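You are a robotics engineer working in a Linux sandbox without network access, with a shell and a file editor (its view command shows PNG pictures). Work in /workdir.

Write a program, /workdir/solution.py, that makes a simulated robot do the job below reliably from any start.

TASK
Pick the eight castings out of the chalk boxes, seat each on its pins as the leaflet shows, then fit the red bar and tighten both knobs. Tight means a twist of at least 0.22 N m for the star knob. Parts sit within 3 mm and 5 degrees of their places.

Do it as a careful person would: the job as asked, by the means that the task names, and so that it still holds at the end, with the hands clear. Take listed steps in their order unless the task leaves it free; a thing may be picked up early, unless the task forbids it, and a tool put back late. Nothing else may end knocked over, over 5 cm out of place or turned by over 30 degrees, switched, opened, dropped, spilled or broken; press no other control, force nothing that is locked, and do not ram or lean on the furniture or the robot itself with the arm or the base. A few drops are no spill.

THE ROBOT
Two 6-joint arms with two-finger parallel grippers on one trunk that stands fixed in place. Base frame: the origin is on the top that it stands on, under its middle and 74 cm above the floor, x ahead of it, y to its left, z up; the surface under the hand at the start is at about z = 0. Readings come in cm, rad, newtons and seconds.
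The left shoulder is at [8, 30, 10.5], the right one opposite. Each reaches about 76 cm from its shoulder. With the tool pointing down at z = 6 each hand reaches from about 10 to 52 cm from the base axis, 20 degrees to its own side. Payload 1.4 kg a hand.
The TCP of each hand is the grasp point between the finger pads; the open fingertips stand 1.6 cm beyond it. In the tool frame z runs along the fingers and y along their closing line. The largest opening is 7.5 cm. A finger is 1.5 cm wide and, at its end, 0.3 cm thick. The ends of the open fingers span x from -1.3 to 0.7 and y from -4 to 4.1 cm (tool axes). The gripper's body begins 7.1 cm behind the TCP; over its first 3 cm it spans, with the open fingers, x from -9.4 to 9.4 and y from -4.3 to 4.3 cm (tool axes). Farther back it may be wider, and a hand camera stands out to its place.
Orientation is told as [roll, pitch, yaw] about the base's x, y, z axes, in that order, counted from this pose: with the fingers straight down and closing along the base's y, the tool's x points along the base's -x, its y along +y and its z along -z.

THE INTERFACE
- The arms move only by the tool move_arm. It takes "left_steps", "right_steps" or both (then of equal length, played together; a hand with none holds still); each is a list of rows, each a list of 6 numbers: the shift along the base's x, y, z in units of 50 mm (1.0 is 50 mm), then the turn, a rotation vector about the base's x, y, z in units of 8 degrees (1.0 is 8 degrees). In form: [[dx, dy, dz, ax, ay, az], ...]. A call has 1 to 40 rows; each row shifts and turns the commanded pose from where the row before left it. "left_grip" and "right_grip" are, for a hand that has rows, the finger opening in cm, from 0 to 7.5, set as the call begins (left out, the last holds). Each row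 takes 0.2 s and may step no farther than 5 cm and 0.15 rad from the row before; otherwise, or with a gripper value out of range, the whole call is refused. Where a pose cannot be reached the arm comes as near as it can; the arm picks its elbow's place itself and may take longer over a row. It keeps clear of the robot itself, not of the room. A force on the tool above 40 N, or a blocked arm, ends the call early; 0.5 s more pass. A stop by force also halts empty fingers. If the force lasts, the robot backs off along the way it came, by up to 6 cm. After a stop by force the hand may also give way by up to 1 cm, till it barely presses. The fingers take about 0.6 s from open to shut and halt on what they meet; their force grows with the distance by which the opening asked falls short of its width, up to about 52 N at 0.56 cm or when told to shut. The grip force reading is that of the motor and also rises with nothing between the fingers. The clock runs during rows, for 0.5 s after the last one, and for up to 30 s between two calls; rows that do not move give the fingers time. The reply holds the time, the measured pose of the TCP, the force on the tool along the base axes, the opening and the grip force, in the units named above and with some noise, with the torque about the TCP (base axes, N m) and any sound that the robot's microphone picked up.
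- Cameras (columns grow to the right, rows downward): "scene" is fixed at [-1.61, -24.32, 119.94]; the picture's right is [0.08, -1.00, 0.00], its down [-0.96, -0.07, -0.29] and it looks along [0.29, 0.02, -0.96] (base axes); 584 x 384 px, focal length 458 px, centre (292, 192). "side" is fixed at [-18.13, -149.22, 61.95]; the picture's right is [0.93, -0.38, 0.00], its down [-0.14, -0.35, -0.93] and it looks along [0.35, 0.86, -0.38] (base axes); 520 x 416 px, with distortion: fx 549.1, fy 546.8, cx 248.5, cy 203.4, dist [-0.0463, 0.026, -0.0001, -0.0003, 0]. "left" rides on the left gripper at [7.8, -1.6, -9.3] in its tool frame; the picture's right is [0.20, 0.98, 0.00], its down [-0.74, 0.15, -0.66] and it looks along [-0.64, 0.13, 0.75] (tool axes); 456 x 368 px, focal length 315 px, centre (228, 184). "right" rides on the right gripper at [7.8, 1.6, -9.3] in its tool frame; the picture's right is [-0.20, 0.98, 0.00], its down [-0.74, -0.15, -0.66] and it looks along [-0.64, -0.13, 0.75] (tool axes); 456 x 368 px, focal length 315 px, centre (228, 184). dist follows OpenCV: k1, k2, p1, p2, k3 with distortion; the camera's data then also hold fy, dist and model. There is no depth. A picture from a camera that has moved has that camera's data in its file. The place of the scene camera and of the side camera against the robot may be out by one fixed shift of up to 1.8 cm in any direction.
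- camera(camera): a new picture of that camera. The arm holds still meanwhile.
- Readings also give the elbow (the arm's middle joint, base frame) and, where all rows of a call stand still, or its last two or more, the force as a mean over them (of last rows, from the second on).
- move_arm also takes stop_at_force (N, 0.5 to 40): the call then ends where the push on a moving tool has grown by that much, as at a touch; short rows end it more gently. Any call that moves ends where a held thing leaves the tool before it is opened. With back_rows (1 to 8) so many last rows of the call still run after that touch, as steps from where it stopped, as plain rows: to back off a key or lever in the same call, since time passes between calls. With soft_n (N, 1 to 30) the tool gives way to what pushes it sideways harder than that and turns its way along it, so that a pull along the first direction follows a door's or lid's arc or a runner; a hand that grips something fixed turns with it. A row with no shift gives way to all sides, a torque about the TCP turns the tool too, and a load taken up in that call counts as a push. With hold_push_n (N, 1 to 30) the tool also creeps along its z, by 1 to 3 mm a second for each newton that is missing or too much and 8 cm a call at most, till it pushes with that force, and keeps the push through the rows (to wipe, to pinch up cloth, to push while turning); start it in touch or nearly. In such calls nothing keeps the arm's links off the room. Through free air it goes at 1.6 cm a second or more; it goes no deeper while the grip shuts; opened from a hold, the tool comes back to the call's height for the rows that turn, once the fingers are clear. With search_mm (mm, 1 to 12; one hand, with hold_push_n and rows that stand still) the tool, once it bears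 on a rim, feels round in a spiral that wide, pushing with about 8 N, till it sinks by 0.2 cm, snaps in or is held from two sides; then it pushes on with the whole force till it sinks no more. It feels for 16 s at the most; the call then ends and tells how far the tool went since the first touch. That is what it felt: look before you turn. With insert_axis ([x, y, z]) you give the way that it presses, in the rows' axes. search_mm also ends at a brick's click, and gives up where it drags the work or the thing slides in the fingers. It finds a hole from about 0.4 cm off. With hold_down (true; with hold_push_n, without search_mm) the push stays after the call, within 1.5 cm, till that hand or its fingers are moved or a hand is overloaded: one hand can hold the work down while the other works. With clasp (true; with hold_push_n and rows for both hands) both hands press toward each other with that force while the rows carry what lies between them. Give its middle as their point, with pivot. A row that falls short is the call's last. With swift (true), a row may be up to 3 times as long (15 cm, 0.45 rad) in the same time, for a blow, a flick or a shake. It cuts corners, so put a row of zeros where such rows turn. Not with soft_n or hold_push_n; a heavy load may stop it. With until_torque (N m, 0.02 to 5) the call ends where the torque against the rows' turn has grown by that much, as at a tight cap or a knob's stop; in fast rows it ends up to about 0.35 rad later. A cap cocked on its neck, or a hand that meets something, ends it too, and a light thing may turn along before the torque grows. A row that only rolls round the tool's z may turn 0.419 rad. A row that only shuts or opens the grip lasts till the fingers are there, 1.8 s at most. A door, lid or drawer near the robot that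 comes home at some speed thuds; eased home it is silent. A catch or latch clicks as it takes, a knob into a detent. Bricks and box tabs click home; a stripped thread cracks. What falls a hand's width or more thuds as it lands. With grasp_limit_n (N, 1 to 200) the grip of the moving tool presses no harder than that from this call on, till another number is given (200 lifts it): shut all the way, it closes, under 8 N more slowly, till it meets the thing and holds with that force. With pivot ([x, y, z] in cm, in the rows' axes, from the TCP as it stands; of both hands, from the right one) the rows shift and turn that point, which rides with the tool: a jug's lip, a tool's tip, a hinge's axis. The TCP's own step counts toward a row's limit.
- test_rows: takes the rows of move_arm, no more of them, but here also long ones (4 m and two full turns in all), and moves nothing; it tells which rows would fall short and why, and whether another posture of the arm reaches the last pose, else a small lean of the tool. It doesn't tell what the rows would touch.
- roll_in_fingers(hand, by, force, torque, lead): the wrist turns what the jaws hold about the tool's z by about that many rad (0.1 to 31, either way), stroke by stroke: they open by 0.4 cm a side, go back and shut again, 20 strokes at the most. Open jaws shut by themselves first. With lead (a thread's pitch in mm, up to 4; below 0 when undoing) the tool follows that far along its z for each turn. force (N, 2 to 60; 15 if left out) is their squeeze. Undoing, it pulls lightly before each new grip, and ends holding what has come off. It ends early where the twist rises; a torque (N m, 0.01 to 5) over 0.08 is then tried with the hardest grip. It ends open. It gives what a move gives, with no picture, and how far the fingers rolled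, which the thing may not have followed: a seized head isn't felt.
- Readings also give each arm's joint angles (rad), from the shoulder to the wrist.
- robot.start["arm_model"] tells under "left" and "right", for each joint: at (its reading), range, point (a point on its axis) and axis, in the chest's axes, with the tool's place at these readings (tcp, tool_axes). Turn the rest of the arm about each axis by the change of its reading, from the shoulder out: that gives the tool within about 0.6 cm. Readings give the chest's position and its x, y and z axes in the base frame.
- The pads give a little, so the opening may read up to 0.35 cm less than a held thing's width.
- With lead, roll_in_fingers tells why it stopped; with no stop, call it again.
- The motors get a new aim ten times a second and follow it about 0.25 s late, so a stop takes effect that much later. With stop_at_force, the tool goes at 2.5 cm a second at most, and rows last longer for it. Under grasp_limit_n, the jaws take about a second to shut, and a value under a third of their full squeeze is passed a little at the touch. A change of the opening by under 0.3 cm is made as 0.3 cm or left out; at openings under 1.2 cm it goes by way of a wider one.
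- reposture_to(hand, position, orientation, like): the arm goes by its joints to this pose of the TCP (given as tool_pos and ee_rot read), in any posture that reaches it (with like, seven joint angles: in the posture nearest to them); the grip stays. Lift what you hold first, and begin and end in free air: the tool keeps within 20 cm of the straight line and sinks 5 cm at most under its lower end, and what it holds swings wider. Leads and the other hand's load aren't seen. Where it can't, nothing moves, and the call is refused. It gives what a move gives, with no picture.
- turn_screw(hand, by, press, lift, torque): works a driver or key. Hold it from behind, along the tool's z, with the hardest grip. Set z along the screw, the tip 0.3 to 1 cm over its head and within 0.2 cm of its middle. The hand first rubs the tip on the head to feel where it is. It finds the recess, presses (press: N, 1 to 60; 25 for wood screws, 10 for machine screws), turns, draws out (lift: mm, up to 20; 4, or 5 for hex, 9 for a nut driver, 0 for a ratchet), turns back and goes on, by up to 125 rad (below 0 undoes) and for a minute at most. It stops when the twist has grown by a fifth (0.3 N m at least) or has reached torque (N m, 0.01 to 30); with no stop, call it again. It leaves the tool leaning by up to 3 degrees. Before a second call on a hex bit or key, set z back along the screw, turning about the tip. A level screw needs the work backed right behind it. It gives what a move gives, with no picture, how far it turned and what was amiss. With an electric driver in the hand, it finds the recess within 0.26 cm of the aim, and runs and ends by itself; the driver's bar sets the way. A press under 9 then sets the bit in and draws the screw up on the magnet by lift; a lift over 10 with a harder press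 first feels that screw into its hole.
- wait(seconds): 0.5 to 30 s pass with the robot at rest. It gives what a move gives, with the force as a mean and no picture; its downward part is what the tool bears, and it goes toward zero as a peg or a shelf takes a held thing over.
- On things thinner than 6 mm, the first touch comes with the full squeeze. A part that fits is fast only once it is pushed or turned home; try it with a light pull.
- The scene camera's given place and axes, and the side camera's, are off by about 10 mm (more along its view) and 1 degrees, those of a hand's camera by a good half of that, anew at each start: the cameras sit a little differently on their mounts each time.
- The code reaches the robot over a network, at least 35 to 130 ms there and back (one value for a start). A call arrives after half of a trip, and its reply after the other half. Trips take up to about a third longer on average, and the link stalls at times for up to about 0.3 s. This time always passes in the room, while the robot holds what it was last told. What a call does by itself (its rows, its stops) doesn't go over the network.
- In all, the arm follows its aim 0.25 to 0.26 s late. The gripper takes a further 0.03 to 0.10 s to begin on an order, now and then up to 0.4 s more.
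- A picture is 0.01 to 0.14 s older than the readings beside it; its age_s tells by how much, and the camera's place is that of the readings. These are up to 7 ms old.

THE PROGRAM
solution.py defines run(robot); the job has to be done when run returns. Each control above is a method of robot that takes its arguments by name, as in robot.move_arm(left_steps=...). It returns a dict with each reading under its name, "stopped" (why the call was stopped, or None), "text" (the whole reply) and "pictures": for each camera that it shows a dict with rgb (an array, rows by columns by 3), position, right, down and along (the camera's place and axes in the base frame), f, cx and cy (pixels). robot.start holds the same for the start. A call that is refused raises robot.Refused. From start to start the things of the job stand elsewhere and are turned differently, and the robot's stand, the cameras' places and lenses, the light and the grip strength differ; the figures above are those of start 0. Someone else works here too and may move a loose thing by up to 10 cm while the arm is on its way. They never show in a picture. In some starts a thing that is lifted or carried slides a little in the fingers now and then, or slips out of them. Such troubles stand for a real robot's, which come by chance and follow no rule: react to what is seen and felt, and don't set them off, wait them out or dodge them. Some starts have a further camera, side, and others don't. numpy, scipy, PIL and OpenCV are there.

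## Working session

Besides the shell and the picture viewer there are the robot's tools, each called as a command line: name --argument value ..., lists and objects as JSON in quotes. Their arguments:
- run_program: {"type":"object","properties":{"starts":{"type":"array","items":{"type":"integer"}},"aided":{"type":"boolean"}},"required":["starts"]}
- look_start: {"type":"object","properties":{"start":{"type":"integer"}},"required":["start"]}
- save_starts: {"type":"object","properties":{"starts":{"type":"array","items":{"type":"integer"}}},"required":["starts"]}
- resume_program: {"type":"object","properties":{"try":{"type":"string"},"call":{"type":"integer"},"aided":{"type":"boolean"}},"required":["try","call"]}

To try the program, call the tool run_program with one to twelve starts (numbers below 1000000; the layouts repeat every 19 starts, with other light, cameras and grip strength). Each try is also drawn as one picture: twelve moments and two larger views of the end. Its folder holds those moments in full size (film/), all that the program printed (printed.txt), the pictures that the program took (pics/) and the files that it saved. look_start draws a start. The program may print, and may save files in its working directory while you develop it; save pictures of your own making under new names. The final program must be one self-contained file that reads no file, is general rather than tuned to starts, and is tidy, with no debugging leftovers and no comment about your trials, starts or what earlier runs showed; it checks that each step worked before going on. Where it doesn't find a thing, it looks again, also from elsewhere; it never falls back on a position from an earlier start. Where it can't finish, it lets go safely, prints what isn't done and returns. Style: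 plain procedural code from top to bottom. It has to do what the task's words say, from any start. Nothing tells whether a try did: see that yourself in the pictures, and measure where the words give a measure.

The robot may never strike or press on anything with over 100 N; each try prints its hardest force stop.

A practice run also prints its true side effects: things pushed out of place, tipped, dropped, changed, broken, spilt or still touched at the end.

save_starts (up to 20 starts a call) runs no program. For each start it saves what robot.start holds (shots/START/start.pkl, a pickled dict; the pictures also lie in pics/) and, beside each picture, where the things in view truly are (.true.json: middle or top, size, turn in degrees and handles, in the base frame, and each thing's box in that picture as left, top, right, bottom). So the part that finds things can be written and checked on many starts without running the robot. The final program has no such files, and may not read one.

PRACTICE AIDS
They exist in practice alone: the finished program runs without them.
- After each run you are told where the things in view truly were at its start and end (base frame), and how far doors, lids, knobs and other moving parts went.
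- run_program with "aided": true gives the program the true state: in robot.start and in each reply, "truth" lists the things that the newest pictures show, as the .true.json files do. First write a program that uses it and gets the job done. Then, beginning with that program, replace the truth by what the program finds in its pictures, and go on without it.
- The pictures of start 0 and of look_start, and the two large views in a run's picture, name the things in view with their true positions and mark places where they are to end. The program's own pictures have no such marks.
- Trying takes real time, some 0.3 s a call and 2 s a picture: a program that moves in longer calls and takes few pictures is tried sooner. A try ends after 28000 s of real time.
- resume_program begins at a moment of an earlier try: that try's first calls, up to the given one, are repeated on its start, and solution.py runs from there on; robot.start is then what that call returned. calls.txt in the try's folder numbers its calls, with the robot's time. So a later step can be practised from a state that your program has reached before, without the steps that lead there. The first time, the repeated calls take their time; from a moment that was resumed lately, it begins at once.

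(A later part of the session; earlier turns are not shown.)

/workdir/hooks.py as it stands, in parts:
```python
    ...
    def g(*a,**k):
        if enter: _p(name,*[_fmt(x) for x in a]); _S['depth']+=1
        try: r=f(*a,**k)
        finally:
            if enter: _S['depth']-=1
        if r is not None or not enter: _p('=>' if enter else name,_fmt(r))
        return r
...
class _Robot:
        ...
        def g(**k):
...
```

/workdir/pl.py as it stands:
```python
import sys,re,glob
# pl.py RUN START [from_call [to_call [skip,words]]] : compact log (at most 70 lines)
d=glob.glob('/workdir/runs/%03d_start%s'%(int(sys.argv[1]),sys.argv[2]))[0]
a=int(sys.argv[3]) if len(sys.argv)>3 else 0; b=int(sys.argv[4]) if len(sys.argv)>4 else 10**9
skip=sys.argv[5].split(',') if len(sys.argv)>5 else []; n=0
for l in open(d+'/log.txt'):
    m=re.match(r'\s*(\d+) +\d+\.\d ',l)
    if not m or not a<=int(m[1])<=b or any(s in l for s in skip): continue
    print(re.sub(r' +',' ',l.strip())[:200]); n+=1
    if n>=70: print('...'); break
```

run_program --starts '[228,230,233,234,235,236,237,238,239,242,243,246]' --aided true

```text
start 228: the program ran to its end; ended at 1298 s after 590 calls; force stops 0; side effects: none; picture: runs/018_start228/film.png
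truly, at the start (base frame, cm): left-hand steering arm middle [35.5, -70.9, 1.0], turned -126.0 degrees; right-hand hub carrier middle [8.8, -13.2, 1.0], turned -136.0 degrees; drop link middle [29.6, 23.8, 1.0], turned -66.0 degrees; right-hand caliper bracket middle [13.3, -53.4, 1.0], turned 97.0 degrees; left-hand caliper bracket middle [32.9, 2.0, 1.0], turned -108.0 degrees; wishbone middle [45.4, -49.8, 1.0], turned 66.0 degrees; right-hand steering arm middle [11.7, 15.3, 1.0], turned -167.0 degrees; left-hand hub carrier middle [50.8, -72.1, 1.0], turned -7.0 degrees; keeper bar middle [50.5, -19.4, 1.2], turned -90.0 degrees; star knob middle [50.0, 12.3, 1.4], turned 14.0 degrees; star knob middle [63.4, -58.9, 1.4], turned 2.0 degrees; calculator middle [66.5, 31.0, 1.0], turned -102.0 degrees
truly, at the end (base frame, cm): left-hand steering arm middle [37.7, -14.2, 2.8], turned -90.0 degrees; right-hand hub carrier middle [37.6, -21.4, 2.8], turned -90.0 degrees; drop link middle [37.7, -28.6, 2.8], turned -90.0 degrees; right-hand caliper bracket middle [37.7, -35.8, 2.8], turned -90.0 degrees; left-hand caliper bracket middle [26.3, -14.2, 2.8], turned 90.0 degrees; wishbone middle [26.7, -21.4, 2.8], turned 90.0 degrees; right-hand steering arm middle [26.4, -28.6, 2.8], turned 90.0 degrees; left-hand hub carrier middle [26.4, -35.8, 2.8], turned 90.0 degrees; keeper bar middle [32.0, -25.1, 5.0], turned 90.0 degrees; star knob middle [32.0, -9.2, 6.0], turned -104.0 degrees; star knob middle [32.0, -40.8, 6.0], turned 120.0 degrees
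Done: castings seated, bar fitted, both knobs tight.

start 230: the program ran to its end; ended at 1445 s after 666 calls; force stops 1, the hardest at 40 N; side effects: none; picture: runs/018_start230/film.png
truly, at the start (base frame, cm): left-hand steering arm middle [44.0, -63.0, 1.0], turned 89.0 degrees; right-hand hub carrier middle [4.7, -12.2, 1.0], turned 85.0 degrees; drop link middle [49.4, 16.4, 1.0], turned -91.0 degrees; right-hand caliper bracket middle [8.4, -62.0, 1.0], turned 105.0 degrees; left-hand caliper bracket middle [31.8, 4.1, 1.0], turned 34.0 degrees; wishbone middle [31.2, -62.6, 1.0], turned -173.0 degrees; right-hand steering arm middle [16.3, 11.1, 1.0], turned 66.0 degrees; left-hand hub carrier middle [29.9, -49.2, 1.0], turned -12.0 degrees; keeper bar middle [48.7, -32.6, 1.2], turned -90.0 degrees; star knob middle [60.9, 2.9, 1.4], turned 85.0 degrees; star knob middle [52.9, -56.5, 1.4], turned 111.0 degrees; calculator middle [66.5, 31.0, 1.0], turned -102.0 degrees
truly, at the end (base frame, cm): left-hand steering arm middle [37.6, -14.2, 2.8], turned -89.0 degrees; right-hand hub carrier middle [37.6, -21.4, 2.8], turned -90.0 degrees; drop link middle [37.7, -28.6, 2.8], turned -90.0 degrees; right-hand caliper bracket middle [37.7, -35.8, 2.8], turned -90.0 degrees; left-hand caliper bracket middle [26.3, -14.2, 2.8], turned 90.0 degrees; wishbone middle [26.6, -21.4, 2.8], turned 90.0 degrees; right-hand steering arm middle [26.3, -28.6, 2.8], turned 90.0 degrees; left-hand hub carrier middle [26.4, -35.8, 2.8], turned 90.0 degrees; keeper bar middle [32.0, -25.1, 5.0], turned 90.0 degrees; star knob middle [32.0, -9.2, 6.0], turned 119.0 degrees; star knob middle [32.0, -40.8, 6.0], turned 120.0 degrees
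Done: castings seated, bar fitted, both knobs tight.

start 233: the program ran to its end; ended at 1910 s after 780 calls; force stops 0; side effects: none; picture: runs/018_start233/film.png
truly, at the start (base frame, cm): left-hand steering arm middle [23.6, -12.0, 1.0], turned -86.0 degrees; right-hand hub carrier middle [32.5, 43.0, 1.0], turned -84.0 degrees; drop link middle [21.6, 66.5, 1.0], turned 27.0 degrees; right-hand caliper bracket middle [24.6, -3.5, 1.0], turned -85.0 degrees; left-hand caliper bracket middle [38.8, 51.1, 1.0], turned 94.0 degrees; wishbone middle [59.5, -7.3, 1.0], turned 107.0 degrees; right-hand steering arm middle [21.3, 53.5, 1.0], turned 28.0 degrees; left-hand hub carrier middle [22.3, -31.5, 1.0], turned 134.0 degrees; keeper bar middle [42.4, 12.4, 1.2], turned -90.0 degrees; star knob middle [12.5, 40.2, 1.4], turned -178.0 degrees; star knob middle [38.0, -19.4, 1.4], turned -25.0 degrees; tape measure middle [63.5, -36.0, 3.3], turned -60.0 degrees
truly, at the end (base frame, cm): left-hand steering arm middle [32.6, 30.8, 2.8], turned -90.0 degrees; right-hand hub carrier middle [32.6, 23.6, 2.8], turned -90.0 degrees; drop link middle [32.7, 16.4, 2.8], turned -90.0 degrees; right-hand caliper bracket middle [32.7, 9.2, 2.8], turned -90.0 degrees; left-hand caliper bracket middle [21.3, 30.8, 2.8], turned 90.0 degrees; wishbone middle [21.6, 23.6, 2.8], turned 90.0 degrees; right-hand steering arm middle [21.4, 16.4, 2.8], turned 90.0 degrees; left-hand hub carrier middle [21.4, 9.2, 2.8], turned 90.0 degrees; keeper bar middle [27.0, 19.9, 5.0], turned -90.0 degrees; star knob middle [27.0, 4.2, 6.0], turned 104.0 degrees; star knob middle [27.0, 35.8, 6.0], turned 103.0 degrees
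Done: castings seated, bar fitted, both knobs tight.

start 234: the program ran to its end; ended at 1192 s after 507 calls; force stops 0; side effects: none; picture: runs/018_start234/film.png
truly, at the start (base frame, cm): left-hand steering arm middle [41.5, -34.0, 1.0], turned 105.0 degrees; right-hand hub carrier middle [45.0, 28.2, 1.0], turned 87.0 degrees; drop link middle [9.8, 7.5, 1.0], turned -21.0 degrees; right-hand caliper bracket middle [25.3, -45.7, 1.0], turned -169.0 degrees; left-hand caliper bracket middle [32.0, 20.2, 1.0], turned 31.0 degrees; wishbone middle [22.8, -34.6, 1.0], turned -96.0 degrees; right-hand steering arm middle [23.6, 31.8, 1.0], turned 110.0 degrees; left-hand hub carrier middle [5.3, -45.7, 1.0], turned 46.0 degrees; keeper bar middle [45.6, -4.8, 1.2], turned -84.0 degrees; star knob middle [22.1, 12.6, 1.4], turned -172.0 degrees; star knob middle [44.0, -45.3, 1.4], turned -82.0 degrees; pin jig leaflet middle [60.9, -10.0, 13.3], turned -90.0 degrees; calculator middle [61.5, 46.0, 1.0], turned -102.0 degrees; tape measure middle [63.5, -66.0, 3.3], turned -60.0 degrees
truly, at the end (base frame, cm): left-hand steering arm middle [32.7, 0.8, 2.8], turned -90.0 degrees; right-hand hub carrier middle [32.6, -6.5, 2.8], turned -90.0 degrees; drop link middle [32.7, -13.6, 2.8], turned -90.0 degrees; right-hand caliper bracket middle [32.7, -20.8, 2.8], turned -90.0 degrees; left-hand caliper bracket middle [21.3, 0.8, 2.8], turned 90.0 degrees; wishbone middle [21.7, -6.4, 2.8], turned 90.0 degrees; right-hand steering arm middle [21.3, -13.6, 2.8], turned 90.0 degrees; left-hand hub carrier middle [21.4, -20.8, 2.8], turned 90.0 degrees; keeper bar middle [27.1, -10.0, 5.0], turned -90.0 degrees; star knob middle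 [27.0, 5.8, 6.0], turned 87.0 degrees; star knob middle [27.0, -25.8, 6.0], turned -14.0 degrees
Done: castings seated, bar fitted, both knobs tight.

start 235: the program ran to its end; ended at 1203 s after 525 calls; force stops 0; side effects: none; picture: runs/018_start235/film.png
truly, at the start (base frame, cm): left-hand steering arm middle [41.1, -43.8, 1.0], turned 86.0 degrees; right-hand hub carrier middle [14.1, 14.7, 1.0], turned 118.0 degrees; drop link middle [29.8, 32.1, 1.0], turned -53.0 degrees; right-hand caliper bracket middle [23.6, -15.0, 1.0], turned 78.0 degrees; left-hand caliper bracket middle [45.0, 30.5, 1.0], turned 106.0 degrees; wishbone middle [21.7, -35.4, 1.0], turned 70.0 degrees; right-hand steering arm middle [20.7, 48.6, 1.0], turned -165.0 degrees; left-hand hub carrier middle [53.2, -26.6, 1.0], turned 3.0 degrees; keeper bar middle [47.7, 1.4, 1.2], turned -89.0 degrees; star knob middle [48.5, 38.9, 1.4], turned 92.0 degrees; star knob middle [41.2, -21.0, 1.4], turned 118.0 degrees; pin jig leaflet middle [66.4, 11.3, 13.3], turned -92.0 degrees; tape measure middle [68.5, -51.0, 3.3], turned -60.0 degrees; calculator middle [66.5, 61.0, 1.0], turned -102.0 degrees
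truly, at the end (base frame, cm): left-hand steering arm middle [37.7, 15.8, 2.8], turned -90.0 degrees; right-hand hub carrier middle [37.6, 8.6, 2.8], turned -90.0 degrees; drop link middle [37.7, 1.4, 2.8], turned -89.0 degrees; right-hand caliper bracket middle [37.6, -5.8, 2.8], turned -90.0 degrees; left-hand caliper bracket middle [26.3, 15.8, 2.8], turned 90.0 degrees; wishbone middle [26.7, 8.6, 2.8], turned 90.0 degrees; right-hand steering arm middle [26.4, 1.4, 2.8], turned 90.0 degrees; left-hand hub carrier middle [26.4, -5.8, 2.8], turned 90.0 degrees; keeper bar middle [32.0, 4.9, 5.0], turned -90.0 degrees; star knob middle [32.0, 20.8, 6.0], turned 136.0 degrees; star knob middle [32.0, -10.8, 6.0], turned 142.0 degrees
Done: castings seated, bar fitted, both knobs tight.

start 236: the program ran to its end; ended at 594 s after 296 calls; force stops 0; side effects: none; picture: runs/018_start236/film.png
truly, at the start (base frame, cm): left-hand steering arm middle [42.6, -52.4, 1.0], turned -41.0 degrees; right-hand hub carrier middle [54.2, 23.4, 1.0], turned -24.0 degrees; drop link middle [41.9, 26.9, 1.0], turned 6.0 degrees; right-hand caliper bracket middle [14.1, -42.1, 1.0], turned 91.0 degrees; left-hand caliper bracket middle [13.9, 0.5, 1.0], turned -40.0 degrees; wishbone middle [60.4, -48.9, 1.0], turned -59.0 degrees; right-hand steering arm middle [24.2, 28.9, 1.0], turned -146.0 degrees; left-hand hub carrier middle [28.4, -49.0, 1.0], turned 50.0 degrees; keeper bar middle [49.8, -6.3, 1.2], turned 95.0 degrees; star knob middle [22.6, 10.3, 1.4], turned 77.0 degrees; star knob middle [41.6, -36.3, 1.4], turned 104.0 degrees; calculator middle [66.5, 41.0, 1.0], turned -102.0 degrees
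truly, at the end (base frame, cm): left-hand steering arm middle [37.7, -4.2, 2.8], turned -90.0 degrees; right-hand hub carrier middle [37.6, -11.4, 2.8], turned -90.0 degrees; drop link middle [37.7, -18.6, 2.8], turned -90.0 degrees; right-hand caliper bracket middle [37.7, -25.8, 2.8], turned -90.0 degrees; left-hand caliper bracket middle [26.3, -4.2, 2.8], turned 90.0 degrees; wishbone middle [65.2, -49.5, 1.0], turned -31.0 degrees; right-hand steering arm middle [26.4, -18.6, 2.8], turned 90.0 degrees; left-hand hub carrier middle [26.4, -25.8, 2.8], turned 90.0 degrees; keeper bar middle [49.8, -6.3, 1.2], turned 95.0 degrees; star knob middle [22.6, 10.3, 1.4], turned 77.0 degrees; star knob middle [41.6, -36.3, 1.4], turned 104.0 degrees
Not done: wishbone, red bar, left knob, right knob

start 237: the program ran to its end; ended at 1213 s after 544 calls; force stops 0; side effects: none; picture: runs/018_start237/film.png
truly, at the start (base frame, cm): left-hand steering arm middle [33.6, -20.0, 1.0], turned -173.0 degrees; right-hand hub carrier middle [9.9, 51.3, 1.0], turned -91.0 degrees; drop link middle [47.4, 64.7, 1.0], turned -96.0 degrees; right-hand caliper bracket middle [15.0, -1.9, 1.0], turned 137.0 degrees; left-hand caliper bracket middle [37.3, 55.5, 1.0], turned -62.0 degrees; wishbone middle [44.9, -4.0, 1.0], turned 43.0 degrees; right-hand steering arm middle [14.7, 64.8, 1.0], turned 63.0 degrees; left-hand hub carrier middle [18.9, -26.9, 1.0], turned -127.0 degrees; keeper bar middle [50.4, 27.2, 1.2], turned -90.0 degrees; star knob middle [60.9, 50.9, 1.4], turned -176.0 degrees; star knob middle [29.1, -9.4, 1.4], turned -42.0 degrees; tape measure middle [68.5, -31.0, 3.3], turned -60.0 degrees
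truly, at the end (base frame, cm): left-hand steering arm middle [37.7, 35.8, 2.8], turned -90.0 degrees; right-hand hub carrier middle [37.6, 28.6, 2.8], turned -90.0 degrees; drop link middle [37.7, 21.4, 2.8], turned -90.0 degrees; right-hand caliper bracket middle [37.7, 14.2, 2.8], turned -90.0 degrees; left-hand caliper bracket middle [26.3, 35.8, 2.8], turned 90.0 degrees; wishbone middle [26.6, 28.6, 2.8], turned 90.0 degrees; right-hand steering arm middle [26.4, 21.4, 2.8], turned 90.0 degrees; left-hand hub carrier middle [26.4, 14.2, 2.8], turned 90.0 degrees; keeper bar middle [32.0, 25.1, 5.0], turned -90.0 degrees; star knob middle [32.0, 40.8, 6.0], turned 44.0 degrees; star knob middle [32.0, 9.2, 6.0], turned 41.0 degrees
Done: castings seated, bar fitted, both knobs tight.

start 238: the program ran to its end; ended at 1263 s after 575 calls; force stops 0; side effects: none; picture: runs/018_start238/film.png
truly, at the start (base frame, cm): left-hand steering arm middle [46.4, -68.1, 1.0], turned 18.0 degrees; right-hand hub carrier middle [28.6, 11.3, 1.0], turned -111.0 degrees; drop link middle [16.4, 2.1, 1.0], turned 173.0 degrees; right-hand caliper bracket middle [11.0, -47.9, 1.0], turned 141.0 degrees; left-hand caliper bracket middle [27.2, -2.0, 1.0], turned 145.0 degrees; wishbone middle [30.0, -55.9, 1.0], turned -117.0 degrees; right-hand steering arm middle [38.6, 25.4, 1.0], turned -177.0 degrees; left-hand hub carrier middle [16.7, -67.1, 1.0], turned 99.0 degrees; keeper bar middle [49.8, -35.8, 1.2], turned -91.0 degrees; star knob middle [50.0, -3.4, 1.4], turned -148.0 degrees; star knob middle [24.9, -46.4, 1.4], turned -97.0 degrees; calculator middle [66.5, 31.0, 1.0], turned -102.0 degrees
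truly, at the end (base frame, cm): left-hand steering arm middle [37.7, -14.2, 2.8], turned -90.0 degrees; right-hand hub carrier middle [37.6, -21.4, 2.8], turned -90.0 degrees; drop link middle [37.7, -28.6, 2.8], turned -90.0 degrees; right-hand caliper bracket middle [37.7, -35.8, 2.8], turned -90.0 degrees; left-hand caliper bracket middle [26.3, -14.2, 2.8], turned 90.0 degrees; wishbone middle [26.7, -21.4, 2.8], turned 90.0 degrees; right-hand steering arm middle [26.3, -28.6, 2.8], turned 90.0 degrees; left-hand hub carrier middle [26.3, -35.8, 2.8], turned 90.0 degrees; keeper bar middle [32.0, -24.9, 5.0], turned 90.0 degrees; star knob middle [32.0, -9.2, 6.0], turned -166.0 degrees; star knob middle [32.0, -40.8, 6.0], turned -46.0 degrees
Done: castings seated, bar fitted, both knobs tight.

start 239: the program ran to its end; ended at 1826 s after 841 calls; force stops 0; side effects: none; picture: runs/018_start239/film.png
truly, at the start (base frame, cm): left-hand steering arm middle [42.6, -30.1, 1.0], turned -19.0 degrees; right-hand hub carrier middle [23.5, 45.2, 1.0], turned -14.0 degrees; drop link middle [15.0, 59.6, 1.0], turned 142.0 degrees; right-hand caliper bracket middle [8.6, -13.8, 1.0], turned 58.0 degrees; left-hand caliper bracket middle [48.9, 47.8, 1.0], turned -40.0 degrees; wishbone middle [28.5, -14.2, 1.0], turned -159.0 degrees; right-hand steering arm middle [2.5, 49.2, 1.0], turned 121.0 degrees; left-hand hub carrier middle [24.4, -35.7, 1.0], turned -52.0 degrees; keeper bar middle [45.2, 15.9, 1.2], turned -97.0 degrees; star knob middle [35.3, 51.6, 1.4], turned 114.0 degrees; star knob middle [53.9, -16.4, 1.4], turned -138.0 degrees; pin jig leaflet middle [61.4, 17.1, 13.3], turned -90.0 degrees; tape measure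 middle [63.5, -41.0, 3.3], turned -60.0 degrees
truly, at the end (base frame, cm): left-hand steering arm middle [32.7, 25.8, 2.8], turned -90.0 degrees; right-hand hub carrier middle [32.6, 18.5, 2.8], turned -90.0 degrees; drop link middle [32.7, 11.4, 2.8], turned -90.0 degrees; right-hand caliper bracket middle [32.7, 4.2, 2.8], turned -90.0 degrees; left-hand caliper bracket middle [21.3, 25.8, 2.8], turned 90.0 degrees; wishbone middle [21.6, 18.6, 2.8], turned 90.0 degrees; right-hand steering arm middle [21.4, 11.4, 2.8], turned 90.0 degrees; left-hand hub carrier middle [21.4, 4.1, 2.8], turned 90.0 degrees; keeper bar middle [27.0, 14.9, 5.0], turned -90.0 degrees; star knob middle [27.0, 30.8, 6.0], turned 88.0 degrees; star knob middle [27.0, -0.8, 6.0], turned 143.0 degrees
Done: castings seated, bar fitted, both knobs tight.

start 242: the program ran to its end; ended at 1227 s after 534 calls; force stops 0; side effects: none; picture: runs/018_start242/film.png
truly, at the start (base frame, cm): left-hand steering arm middle [39.2, -69.1, 1.0], turned 42.0 degrees; right-hand hub carrier middle [27.4, -4.8, 1.0], turned -85.0 degrees; drop link middle [41.2, 15.8, 1.0], turned -170.0 degrees; right-hand caliper bracket middle [16.2, -36.1, 1.0], turned 6.0 degrees; left-hand caliper bracket middle [11.4, -6.3, 1.0], turned -24.0 degrees; wishbone middle [44.2, -52.9, 1.0], turned -63.0 degrees; right-hand steering arm middle [19.8, 8.1, 1.0], turned -54.0 degrees; left-hand hub carrier middle [24.1, -60.8, 1.0], turned 83.0 degrees; keeper bar middle [49.4, -25.9, 1.2], turned -98.0 degrees; star knob middle [42.3, -0.5, 1.4], turned -8.0 degrees; star knob middle [27.5, -47.8, 1.4], turned 127.0 degrees; calculator middle [66.5, 31.0, 1.0], turned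 -102.0 degrees
truly, at the end (base frame, cm): left-hand steering arm middle [37.7, -14.2, 2.8], turned -90.0 degrees; right-hand hub carrier middle [37.6, -21.3, 2.8], turned -90.0 degrees; drop link middle [37.7, -28.6, 2.8], turned -90.0 degrees; right-hand caliper bracket middle [37.7, -35.8, 2.8], turned -90.0 degrees; left-hand caliper bracket middle [26.3, -14.2, 2.8], turned 90.0 degrees; wishbone middle [26.6, -21.4, 2.8], turned 90.0 degrees; right-hand steering arm middle [26.3, -28.6, 2.8], turned 90.0 degrees; left-hand hub carrier middle [26.4, -35.7, 2.8], turned 90.0 degrees; keeper bar middle [32.1, -24.9, 5.0], turned -90.0 degrees; star knob middle [32.0, -9.2, 6.0], turned 74.0 degrees; star knob middle [32.0, -40.8, 6.0], turned 121.0 degrees
Done: castings seated, bar fitted, both knobs tight.

start 243: the program ran to its end; ended at 963 s after 454 calls; force stops 0; side effects: none; picture: runs/018_start243/film.png
truly, at the start (base frame, cm): left-hand steering arm middle [41.1, -33.1, 1.0], turned 175.0 degrees; right-hand hub carrier middle [13.6, 14.5, 1.0], turned 129.0 degrees; drop link middle [56.2, 28.3, 1.0], turned -74.0 degrees; right-hand caliper bracket middle [21.4, -31.4, 1.0], turned 100.0 degrees; left-hand caliper bracket middle [40.8, 23.7, 1.0], turned 48.0 degrees; wishbone middle [25.0, -47.3, 1.0], turned 99.0 degrees; right-hand steering arm middle [27.7, 26.1, 1.0], turned -37.0 degrees; left-hand hub carrier middle [53.4, -47.8, 1.0], turned -72.0 degrees; keeper bar middle [50.2, -8.3, 1.2], turned 88.0 degrees; star knob middle [41.3, 14.3, 1.4], turned 39.0 degrees; star knob middle [62.5, -33.8, 1.4], turned 11.0 degrees; calculator middle [66.5, 51.0, 1.0], turned -102.0 degrees; pin jig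 leaflet middle [65.6, -8.0, 13.3], turned -88.0 degrees
truly, at the end (base frame, cm): left-hand steering arm middle [37.7, 5.8, 2.8], turned -90.0 degrees; right-hand hub carrier middle [37.6, -1.4, 2.8], turned -90.0 degrees; drop link middle [37.7, -8.6, 2.8], turned -91.0 degrees; right-hand caliper bracket middle [37.7, -15.8, 2.8], turned -90.0 degrees; left-hand caliper bracket middle [26.3, 5.8, 2.8], turned 90.0 degrees; wishbone middle [26.6, -1.4, 2.8], turned 90.0 degrees; right-hand steering arm middle [26.3, -8.6, 2.8], turned 90.0 degrees; left-hand hub carrier middle [26.4, -15.8, 2.8], turned 90.0 degrees; keeper bar middle [32.0, -5.1, 5.0], turned 90.0 degrees; star knob middle [32.0, 10.8, 6.0], turned 42.0 degrees; star knob middle [62.5, -33.8, 1.4], turned 11.0 degrees
Not done: right knob

start 246: the program ran to its end; ended at 1187 s after 510 calls; force stops 0; side effects: none; picture: runs/018_start246/film.png
truly, at the start (base frame, cm): left-hand steering arm middle [26.5, -55.3, 1.0], turned 108.0 degrees; right-hand hub carrier middle [13.3, 0.3, 1.0], turned 42.0 degrees; drop link middle [40.3, 17.6, 1.0], turned 11.0 degrees; right-hand caliper bracket middle [30.5, -38.5, 1.0], turned -58.0 degrees; left-hand caliper bracket middle [21.9, 19.2, 1.0], turned -92.0 degrees; wishbone middle [45.0, -39.8, 1.0], turned 90.0 degrees; right-hand steering arm middle [29.6, 35.1, 1.0], turned -77.0 degrees; left-hand hub carrier middle [15.8, -42.7, 1.0], turned -94.0 degrees; keeper bar middle [48.3, -9.0, 1.2], turned -92.0 degrees; star knob middle [33.2, 14.3, 1.4], turned -107.0 degrees; star knob middle [56.4, -49.6, 1.4], turned 143.0 degrees; pin jig leaflet middle [65.5, -17.2, 13.3], turned -87.0 degrees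; calculator middle [66.5, 41.0, 1.0], turned -102.0 degrees
truly, at the end (base frame, cm): left-hand steering arm middle [37.6, -4.2, 2.8], turned -90.0 degrees; right-hand hub carrier middle [37.6, -11.4, 2.8], turned -90.0 degrees; drop link middle [37.7, -18.6, 2.8], turned -90.0 degrees; right-hand caliper bracket middle [37.7, -25.8, 2.8], turned -90.0 degrees; left-hand caliper bracket middle [26.3, -4.2, 2.8], turned 90.0 degrees; wishbone middle [26.7, -11.4, 2.8], turned 90.0 degrees; right-hand steering arm middle [26.4, -18.6, 2.8], turned 90.0 degrees; left-hand hub carrier middle [26.4, -25.8, 2.8], turned 90.0 degrees; keeper bar middle [32.1, -15.1, 5.0], turned -90.0 degrees; star knob middle [32.0, 0.8, 6.0], turned 132.0 degrees; star knob middle [32.0, -30.8, 6.0], turned -149.0 degrees
Done: castings seated, bar fitted, both knobs tight.
```

```bash
cd /workdir; grep -n "wishbone" runs/018_start236/log.txt | grep -v "match\|survey" | sed 's/  */ /g' | cut -c1-190 | head -30; echo; grep -n "right knob" runs/018_start243/log.txt | grep -v "survey" | sed 's/  */ /g' | cut -c1-190 | head -30
```

```text
497: 199 426.7 CHECKPOINT install wishbone
498: 199 426.7 find wishbone
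499: 199 426.7 plan wishbone <61.55 -47.70 0.00 yaw 32.0 tilt 0.0> None 
503: 202 435.8 recognise wishbone [ 61.55 -47.7 1.5 ] 12
514: 203 435.8 plan wishbone <61.47 -47.71 -0.10 yaw 31.3 tilt 0.0> {side=right grip=8 spot=<37.00 -51.00 0.00 yaw 45.0 tilt 0.0> turn=0.00 spare=2.00} lean 38 cost 2.5
515: 203 435.8 pick right wishbone 8 2.00
525: 210 445.4 take right wishbone <-1.10 0.00 1.98 yaw 0.0 tilt 38.0> 3.90 1.88
537: 216 455.2 note_setback wishbone {side=right grip=8 spot=<37.00 -51.00 0.00 yaw 45.0 tilt 0.0> turn=0.00 spare=2.00}
538: 216 455.2 find wishbone
539: 216 455.2 plan wishbone <61.29 -47.83 -0.08 yaw 31.4 tilt 0.0> None 
544: 221 460.7 recognise wishbone [ 61.29 -47.83 1.42] 12
558: 221 460.7 plan wishbone <65.87 -47.91 0.06 yaw 60.1 tilt 0.0> None 
559: 221 460.7 plan wishbone <65.87 -47.91 0.06 yaw 60.1 tilt 0.0> None 
726: 293 584.7 CHECKPOINT install wishbone
727: 293 584.7 find wishbone
728: 293 584.7 plan wishbone <65.87 -47.91 0.06 yaw 60.1 tilt 0.0> None 
731: 295 589.2 recognise wishbone [ 65.87 -47.91 1.56] 12
738: 295 589.2 plan wishbone <65.78 -48.19 -0.07 yaw 59.5 tilt 0.0> None 
739: 295 589.2 plan wishbone <65.78 -48.19 -0.07 yaw 59.5 tilt 0.0> None 

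992: 446 944.8 CHECKPOINT install right knob
993: 446 944.8 find right knob
994: 446 944.8 plan right knob <62.80 -33.00 0.00 yaw 0.0 tilt 0.0> None 
999: 451 955.7 recognise right knob [ 62.8 -33. 1.5] 12
1000: 451 955.7 match right knob 0.31 seen 1.00 d [-0.18 0.18 -5.35] [ 0.38 -0.8 -0.28]
1001: 451 955.7 match right knob 0.97 seen 1.00 d [-0.12 -0.01 12.85] [0.38 0.16 0.14]
1004: 451 955.7 plan right knob <63.29 -32.12 0.04 yaw 12.9 tilt 0.0> None 
1005: 451 955.7 plan right knob <63.29 -32.12 0.04 yaw 12.9 tilt 0.0> None 
1007: 451 955.7 CHECKPOINT install right knob
1008: 451 955.7 find right knob
1009: 451 955.7 plan right knob <63.29 -32.12 0.04 yaw 12.9 tilt 0.0> None 
1012: 453 958.5 recognise right knob [ 63.29 -32.12 1.54] 12
1013: 453 958.5 match right knob 0.35 seen 1.00 d [ 0.01 0.08 -17.89] [-0.13 -0.37 0.04]
1014: 453 958.5 match right knob 0.95 seen 1.00 d [-0.23 -0.11 12.8 ] [0.49 0.1 0.09]
1017: 453 958.5 plan right knob <63.25 -32.02 0.02 yaw 12.9 tilt 0.0> None 
1018: 453 958.5 plan right knob <63.25 -32.02 0.02 yaw 12.9 tilt 0.0> None 
```

```bash
cd /workdir; python pl.py 18 236 203 221 | cut -c1-170 | head -42; Z=1 python dv.py 18_236 $(grep -o "look #[0-9]*" <(sed -n 500,545p runs/018_start236/log.txt) | tr -d 'look #' | tr '\n' ' '); cp v/a.png v/b.png; Z=1.2 python dv.py 18_243 $(grep -o "look #[0-9]*" <(sed -n 992,1015p runs/018_start243/log.txt) | tr -d 'look #' | tr '\n' ' ')
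```

```text
203 435.8 scene #57
203 435.8 plan wishbone <61.47 -47.71 -0.10 yaw 31.3 tilt 0.0> {side=right grip=8 spot=<37.00 -51.00 0.00 yaw 45.0 tilt 0.0> turn=0.00 spare=2.00} lean 38 cost 2.5
203 435.8 pick right wishbone 8 2.00
204 439.8 drive r 9 err [-0.14 0.21 -0.17] dq [ 0.09 -0.71 1.7 -0.81 0.12 -0.06] F [-6.9, 5.1, -2.0] Mz -0.05 gap 7.5
205 439.8 look #58 <57.75 -49.65 5.60 yaw 31.3 tilt 37.9>
205 439.8 match wishbone 0.99 seen 1.00 d [-0.38 0.17 -0.13] [-0.45 -0.29 -0.05]
206 441.7 drive r 3 err [ 0.16 -0.31 0.62] dq [-0.3 -0.83 0.55 -0.87 0.34 0.18] F [-0.7, 0.3, 1.2] Mz 0.04 gap 7.5
207 443.1 drive r 1 err [-0.27 0.06 -0.51] dq [-0.03 -0.05 1.06 -0.26 -0.1 -0.04] F [-5.8, 2.4, -1.4] Mz 0.06 gap 7.5
208 444.4 drive r 1 err [-0.09 -0.02 -0.25] dq [-0.04 -0.02 0.54 -0.3 -0.08 -0.17] F [-7.6, 4.3, -1.9] Mz 0.06 gap 7.5
209 444.4 look #59 <58.90 -49.52 3.54 yaw 31.0 tilt 37.7>
209 444.4 match wishbone 0.94 seen 1.00 d [-0.36 0.15 0.23] [ 0.23 0.27 -0.01]
210 445.4 fingers 5.9 gap 5.9 force 0.0
210 445.4 take right wishbone <-1.10 0.00 1.98 yaw 0.0 tilt 38.0> 3.90 1.88
211 447.4 drive r 4 err [-0.13 0.18 -0.07] dq [ 0.12 -0.41 0.87 -0.25 -0.06 -0.31] F [-7.7, 3.5, -0.4] Mz 0.06 gap 5.9
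212 448.7 drive r 1 err [-0.1 -0.2 -0.06] dq [-0.21 -0.22 0.55 -0.33 -0.05 0.06] F [-6.5, 3.4, -0.6] Mz -0.02 gap 5.9
213 450.1 drive r 1 err [ 0.1 0.05 -0.13] dq [ 0.09 0.08 0.18 -0.38 0.01 0.17] F [-6.6, 3.5, -0.9] Mz -0.01 gap 5.9
214 451.6 STOPPED stopped in row 1 (right hand): the held thing left the tool; the commanded pose is now the measured one
214 451.6 TEXT stopped in row 1 (right hand): the held thing left the tool; the commanded pose is now the measured one
214 451.6 fingers 0.0 gap 0.0 force 33.5
214 451.6 let_go right 5.90
215 452.7 fingers 5.9 gap 5.9 force 0.0
216 455.2 drive r 7 err [0.49 0.02 1.48] dq [ 0.27 -0.71 -1.49 0.1 -0.1 -0.03] F [6.1, -3.6, 1.1] Mz -0.04 gap 5.9
216 455.2 => False
216 455.2 => False
216 455.2 note_setback wishbone {side=right grip=8 spot=<37.00 -51.00 0.00 yaw 45.0 tilt 0.0> turn=0.00 spare=2.00}
216 455.2 find wishbone
216 455.2 plan wishbone <61.29 -47.83 -0.08 yaw 31.4 tilt 0.0> None
217 456.1 fingers 7.5 gap 7.5 force 0.1
218 459.2 drive r 10 err [-0.29 -0.12 -0.79] dq [-0.27 0.97 -0.29 0.73 0.14 0.21] F [5.6, -2.9, 1.0] Mz 0.05 gap 7.5
219 460.0 reposture_to
221 460.7 look #60 <55.19 -47.64 6.69 yaw -3.0 tilt 28.6>
221 460.7 recognise wishbone [ 61.29 -47.83 1.42] 12
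221 460.7 match wishbone 1.00 seen 1.00 d [-0.34 0.24 -0.34] [-0.04 0.15 0.1 ]
221 460.7 match near steering arm 0.83 seen 1.00 d [ 0.22 -0.19 -0.56] [ 0.21 1.3 -0.53]
221 460.7 match near steering arm 0.75 seen 0.71 d [ 0.08 -0.09 0.23] [0. 0.01 0.07]
221 460.7 match near steering arm 0.79 seen 0.70 d [-0.28 0.18 0.31] [ 0.06 0.23 -0.09]
221 460.7 match wishbone 0.58 seen 1.00 d [-0.01 -0.09 -0.29] [-0. -0.12 0.07]
221 460.7 match near steering arm 0.51 seen 1.00 d [ 0.42 -0.07 0.98] [-0.03 -0.04 0.06]
221 460.7 match wishbone 0.67 seen 1.00 d [-0.3 -0.1 0.09] [-0.07 0.04 0.08]
221 460.7 match wishbone 0.58 seen 1.00 d [-0.18 -0.24 -0.19] [ 0.05 -0.13 0.08]
221 460.7 match near hub carrier 0.51 seen 1.00 d [ 0.15 -0.57 1.79] [-0.82 0.37 -0.27]
221 460.7 match near steering arm 0.53 seen 1.00 d [ 0.47 -0.02 -1.48] [-0.23 -0.48 -0.24]
```

View /workdir/v/b.png

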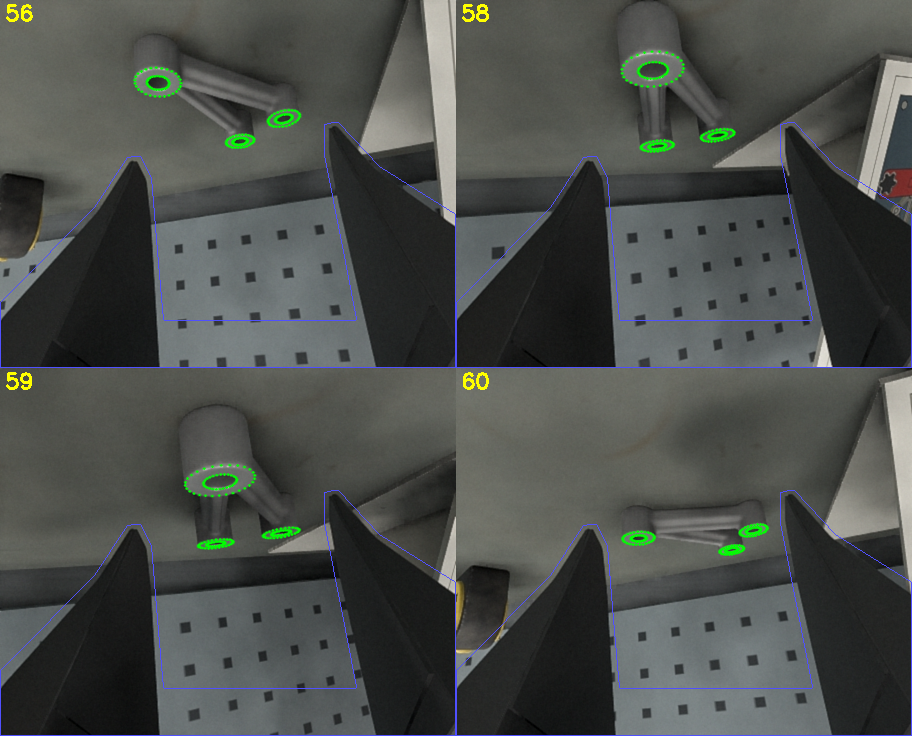

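View /workdir/v/a.png

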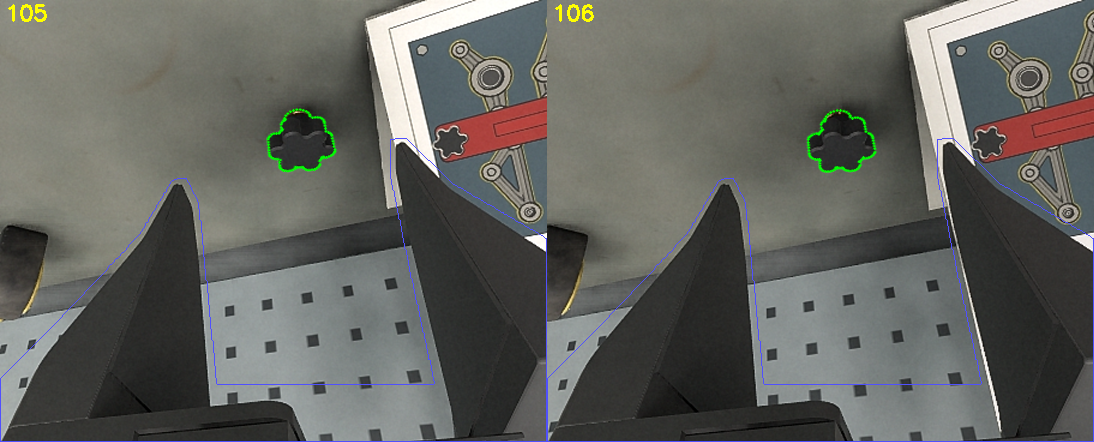

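```bash
cd /workdir; cat > t_wb.py <<'E'
import glob,re,sys,collections
import numpy as np
rows=[]
for d in sorted(glob.glob('runs/01[2-9]_start*')+glob.glob('runs/02*_start*')):
    try: L=open(d+'/log.txt').read().split('\n')
    except FileNotFoundError: continue
    for i,l in enumerate(L):
        m=re.search(r' take (left|right) (.*?) <(\S+) (\S+) (\S+) yaw (\S+) tilt (\S+)> (\S+)',l)
        if not m or 'set_upright' in ' '.join(L[i-7:i]): continue
        nxt=L[i+1:i+22]; g=[re.search(r'fingers 0.0 gap (\S+)',x) for x in nxt]; g=[float(x[1]) for x in g if x]
        h=[x for x in nxt if ' hold ' in x]; sh=None
        if h:
            v=re.findall(r'\[([^\]]*)\]',h[0]); sh=(h[0].split('hold')[1].split()[0],np.array(v[0].split(),float),np.array(v[1].split(),float))
        rows.append((d[5:],m[2],float(m[3]),float(m[4]),float(m[6]),float(m[7]),float(m[8]),g[-1] if g else None,sh))
key=sys.argv[1]
if key=='bad':
    print(len(rows))
    for r in rows:
        if r[7] is None or abs(r[7]-r[6])>.8: print(r[:8])
else:
    G=collections.defaultdict(list)
    for r in rows:
        if key in r[1]: G[(round(abs(r[4])/5)*5,round(r[5]),r[6])].append(r)
    for k in sorted(G): print(k,' '.join('%.1f%s'%(r[7] or -1,'' if not r[8] else '?' if r[8][0]=='False' else '/%.1f'%np.linalg.norm(r[8][2])) for r in G[k])[:200])
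E
python t_wb.py wishbone; python t_wb.py bad
```

```text
0
```

```bash
cd /workdir; grep -m2 " take " runs/018_start236/log.txt | cat -A | cut -c1-150; sed -i "s/r' take (left|right) /r' take +(left|right) /" t_wb.py; python t_wb.py wishbone; python t_wb.py bad
```

```text
  30  112.1   take  right far steering arm <1.34 0.13 2.02 yaw 28.0 tilt 8.0> 1.70 2.07$
  58  164.4   take  left far hub carrier <-0.38 1.04 2.06 yaw -25.0 tilt 24.0> 4.20 2.00$
(0, 8, 3.9) 3.5/0.2 3.5/1.1 3.5/0.1 3.6 3.4/1.1 3.6/0.1 3.6/0.1 3.2/1.2 3.6/0.0 3.6/0.1 3.6/0.1 3.5/0.1 3.5/0.2 3.7/0.2 3.6/0.1
(0, 24, 3.9) 3.5/0.1
(0, 38, 3.9) -1.0 -1.0 -1.0
(15, 32, 2.3) 2.1/0.4 2.1/0.6
(30, 32, 2.4) 2.1?
(180, 0, 3.9) 3.7/0.0 3.8/0.1 3.7 3.7/0.2 3.6 3.7/0.1 3.7/0.5 3.7/0.1 3.6/0.1 3.7/0.1 -1.0 3.6/0.1
(180, 8, 3.9) 3.6/0.1 3.7/0.1 3.8 3.6/0.1 3.8/0.1 3.7/0.2 3.8/0.1 3.7/0.1 3.7 3.7 3.8 3.7 3.7/0.1 3.7 3.7 3.7/0.0 3.7/0.3 3.7/0.0 3.7/0.1 3.7/0.2 3.7/0.1 3.8/0.0 3.6 3.7/0.1 3.7/0.2 3.7/0.1 3.7/0.0 3.8/0.2 3.7/0.1 
(180, 16, 3.9) 3.7/0.2 3.7/0.2 3.6/0.1 3.7/0.1 3.7/0.1 3.6/0.4 3.7/0.2 3.8/0.1 3.6 3.6/0.1 3.6/0.0 3.7/0.1 3.7/0.2 3.9/0.1 3.7/0.3 3.6/0.1 3.6/0.1 3.6/0.2 3.5/0.1
(180, 24, 3.9) 3.6/0.0 4.0/0.2 3.7/0.1 3.8/0.2 3.7/0.1 3.6/0.1 3.9/0.3
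851
('012_start27', 'wishbone', -1.1, 0.0, 0.0, 38.0, 3.9, 0.0)
('012_start31', 'left knob', -0.7, 0.0, 0.0, 38.0, 3.44, 0.0)
('013_start102', 'far hub carrier', 2.33, 0.65, -30.0, 90.0, 2.0, None)
('013_start103', 'drop link', -0.21, 0.0, 0.0, 16.0, 1.65, 0.0)
('013_start103', 'wishbone', -1.1, 0.0, 0.0, 38.0, 3.9, 0.0)
('013_start105', 'far caliper bracket', -0.8, -0.68, 0.0, 0.0, 4.5, 0.0)
('014_start105', 'red bar', 0.0, 0.0, 180.0, 0.0, 1.2, 0.0)
('014_start105', 'left knob', -0.28, 0.49, -60.0, 24.0, 3.44, None)
('014_start106', 'drop link', -0.02, 0.0, 0.0, 8.0, 1.65, 0.0)
('014_start106', 'far caliper bracket', -1.02, -0.68, 0.0, 8.0, 4.5, 0.0)
('014_start106', 'near steering arm', 1.73, -0.34, 152.0, 8.0, 1.7, 0.0)
('014_start106', 'right knob', -0.21, -0.36, 60.0, 16.0, 3.44, None)
('015_start210', 'drop link', -0.02, 0.0, 0.0, 8.0, 1.65, 0.0)
('015_start218', 'left knob', -0.63, 0.36, -30.0, 44.0, 3.8, 0.0)
('015_start221', 'red bar', -0.22, 0.0, 0.0, 8.0, 1.2, 0.0)
('015_start226', 'near steering arm', 1.17, -0.04, 152.0, 16.0, 1.7, 0.0)
('015_start226', 'left knob', 0.0, 0.0, -60.0, 0.0, 3.44, 0.0)
('018_start230', 'drop link', -0.02, 0.0, 0.0, 8.0, 1.65, 0.0)
('018_start230', 'drop link', -0.36, 0.0, 0.0, 24.0, 1.65, 0.0)
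('018_start230', 'near steering arm', -0.5, 0.75, 166.0, 0.0, 2.3, 0.0)
('018_start230', 'red bar', -0.22, 0.0, 0.0, 8.0, 1.2, 0.0)
('018_start230', 'red bar', -0.22, 0.0, 0.0, 8.0, 1.2, 0.0)
('018_start236', 'wishbone', -1.1, 0.0, 0.0, 38.0, 3.9, 0.0)
('018_start237', 'wishbone', -0.4, 0.0, 180.0, 0.0, 3.9, 0.0)
('018_start239', 'drop link', -0.02, 0.0, 0.0, 8.0, 1.65, None)
('018_start239', 'far caliper bracket', -0.58, -0.68, 180.0, 8.0, 4.5, None)
('018_start239', 'far caliper bracket', -0.58, -0.68, 180.0, 8.0, 4.5, None)
('018_start239', 'near caliper bracket', -1.02, 0.68, 0.0, 8.0, 4.5, 0.0)
('018_start239', 'right knob', -0.13, -0.23, 60.0, 16.0, 3.44, None)
('018_start242', 'far hub carrier', -0.02, 0.95, -45.0, 8.0, 4.2, 0.0)
```

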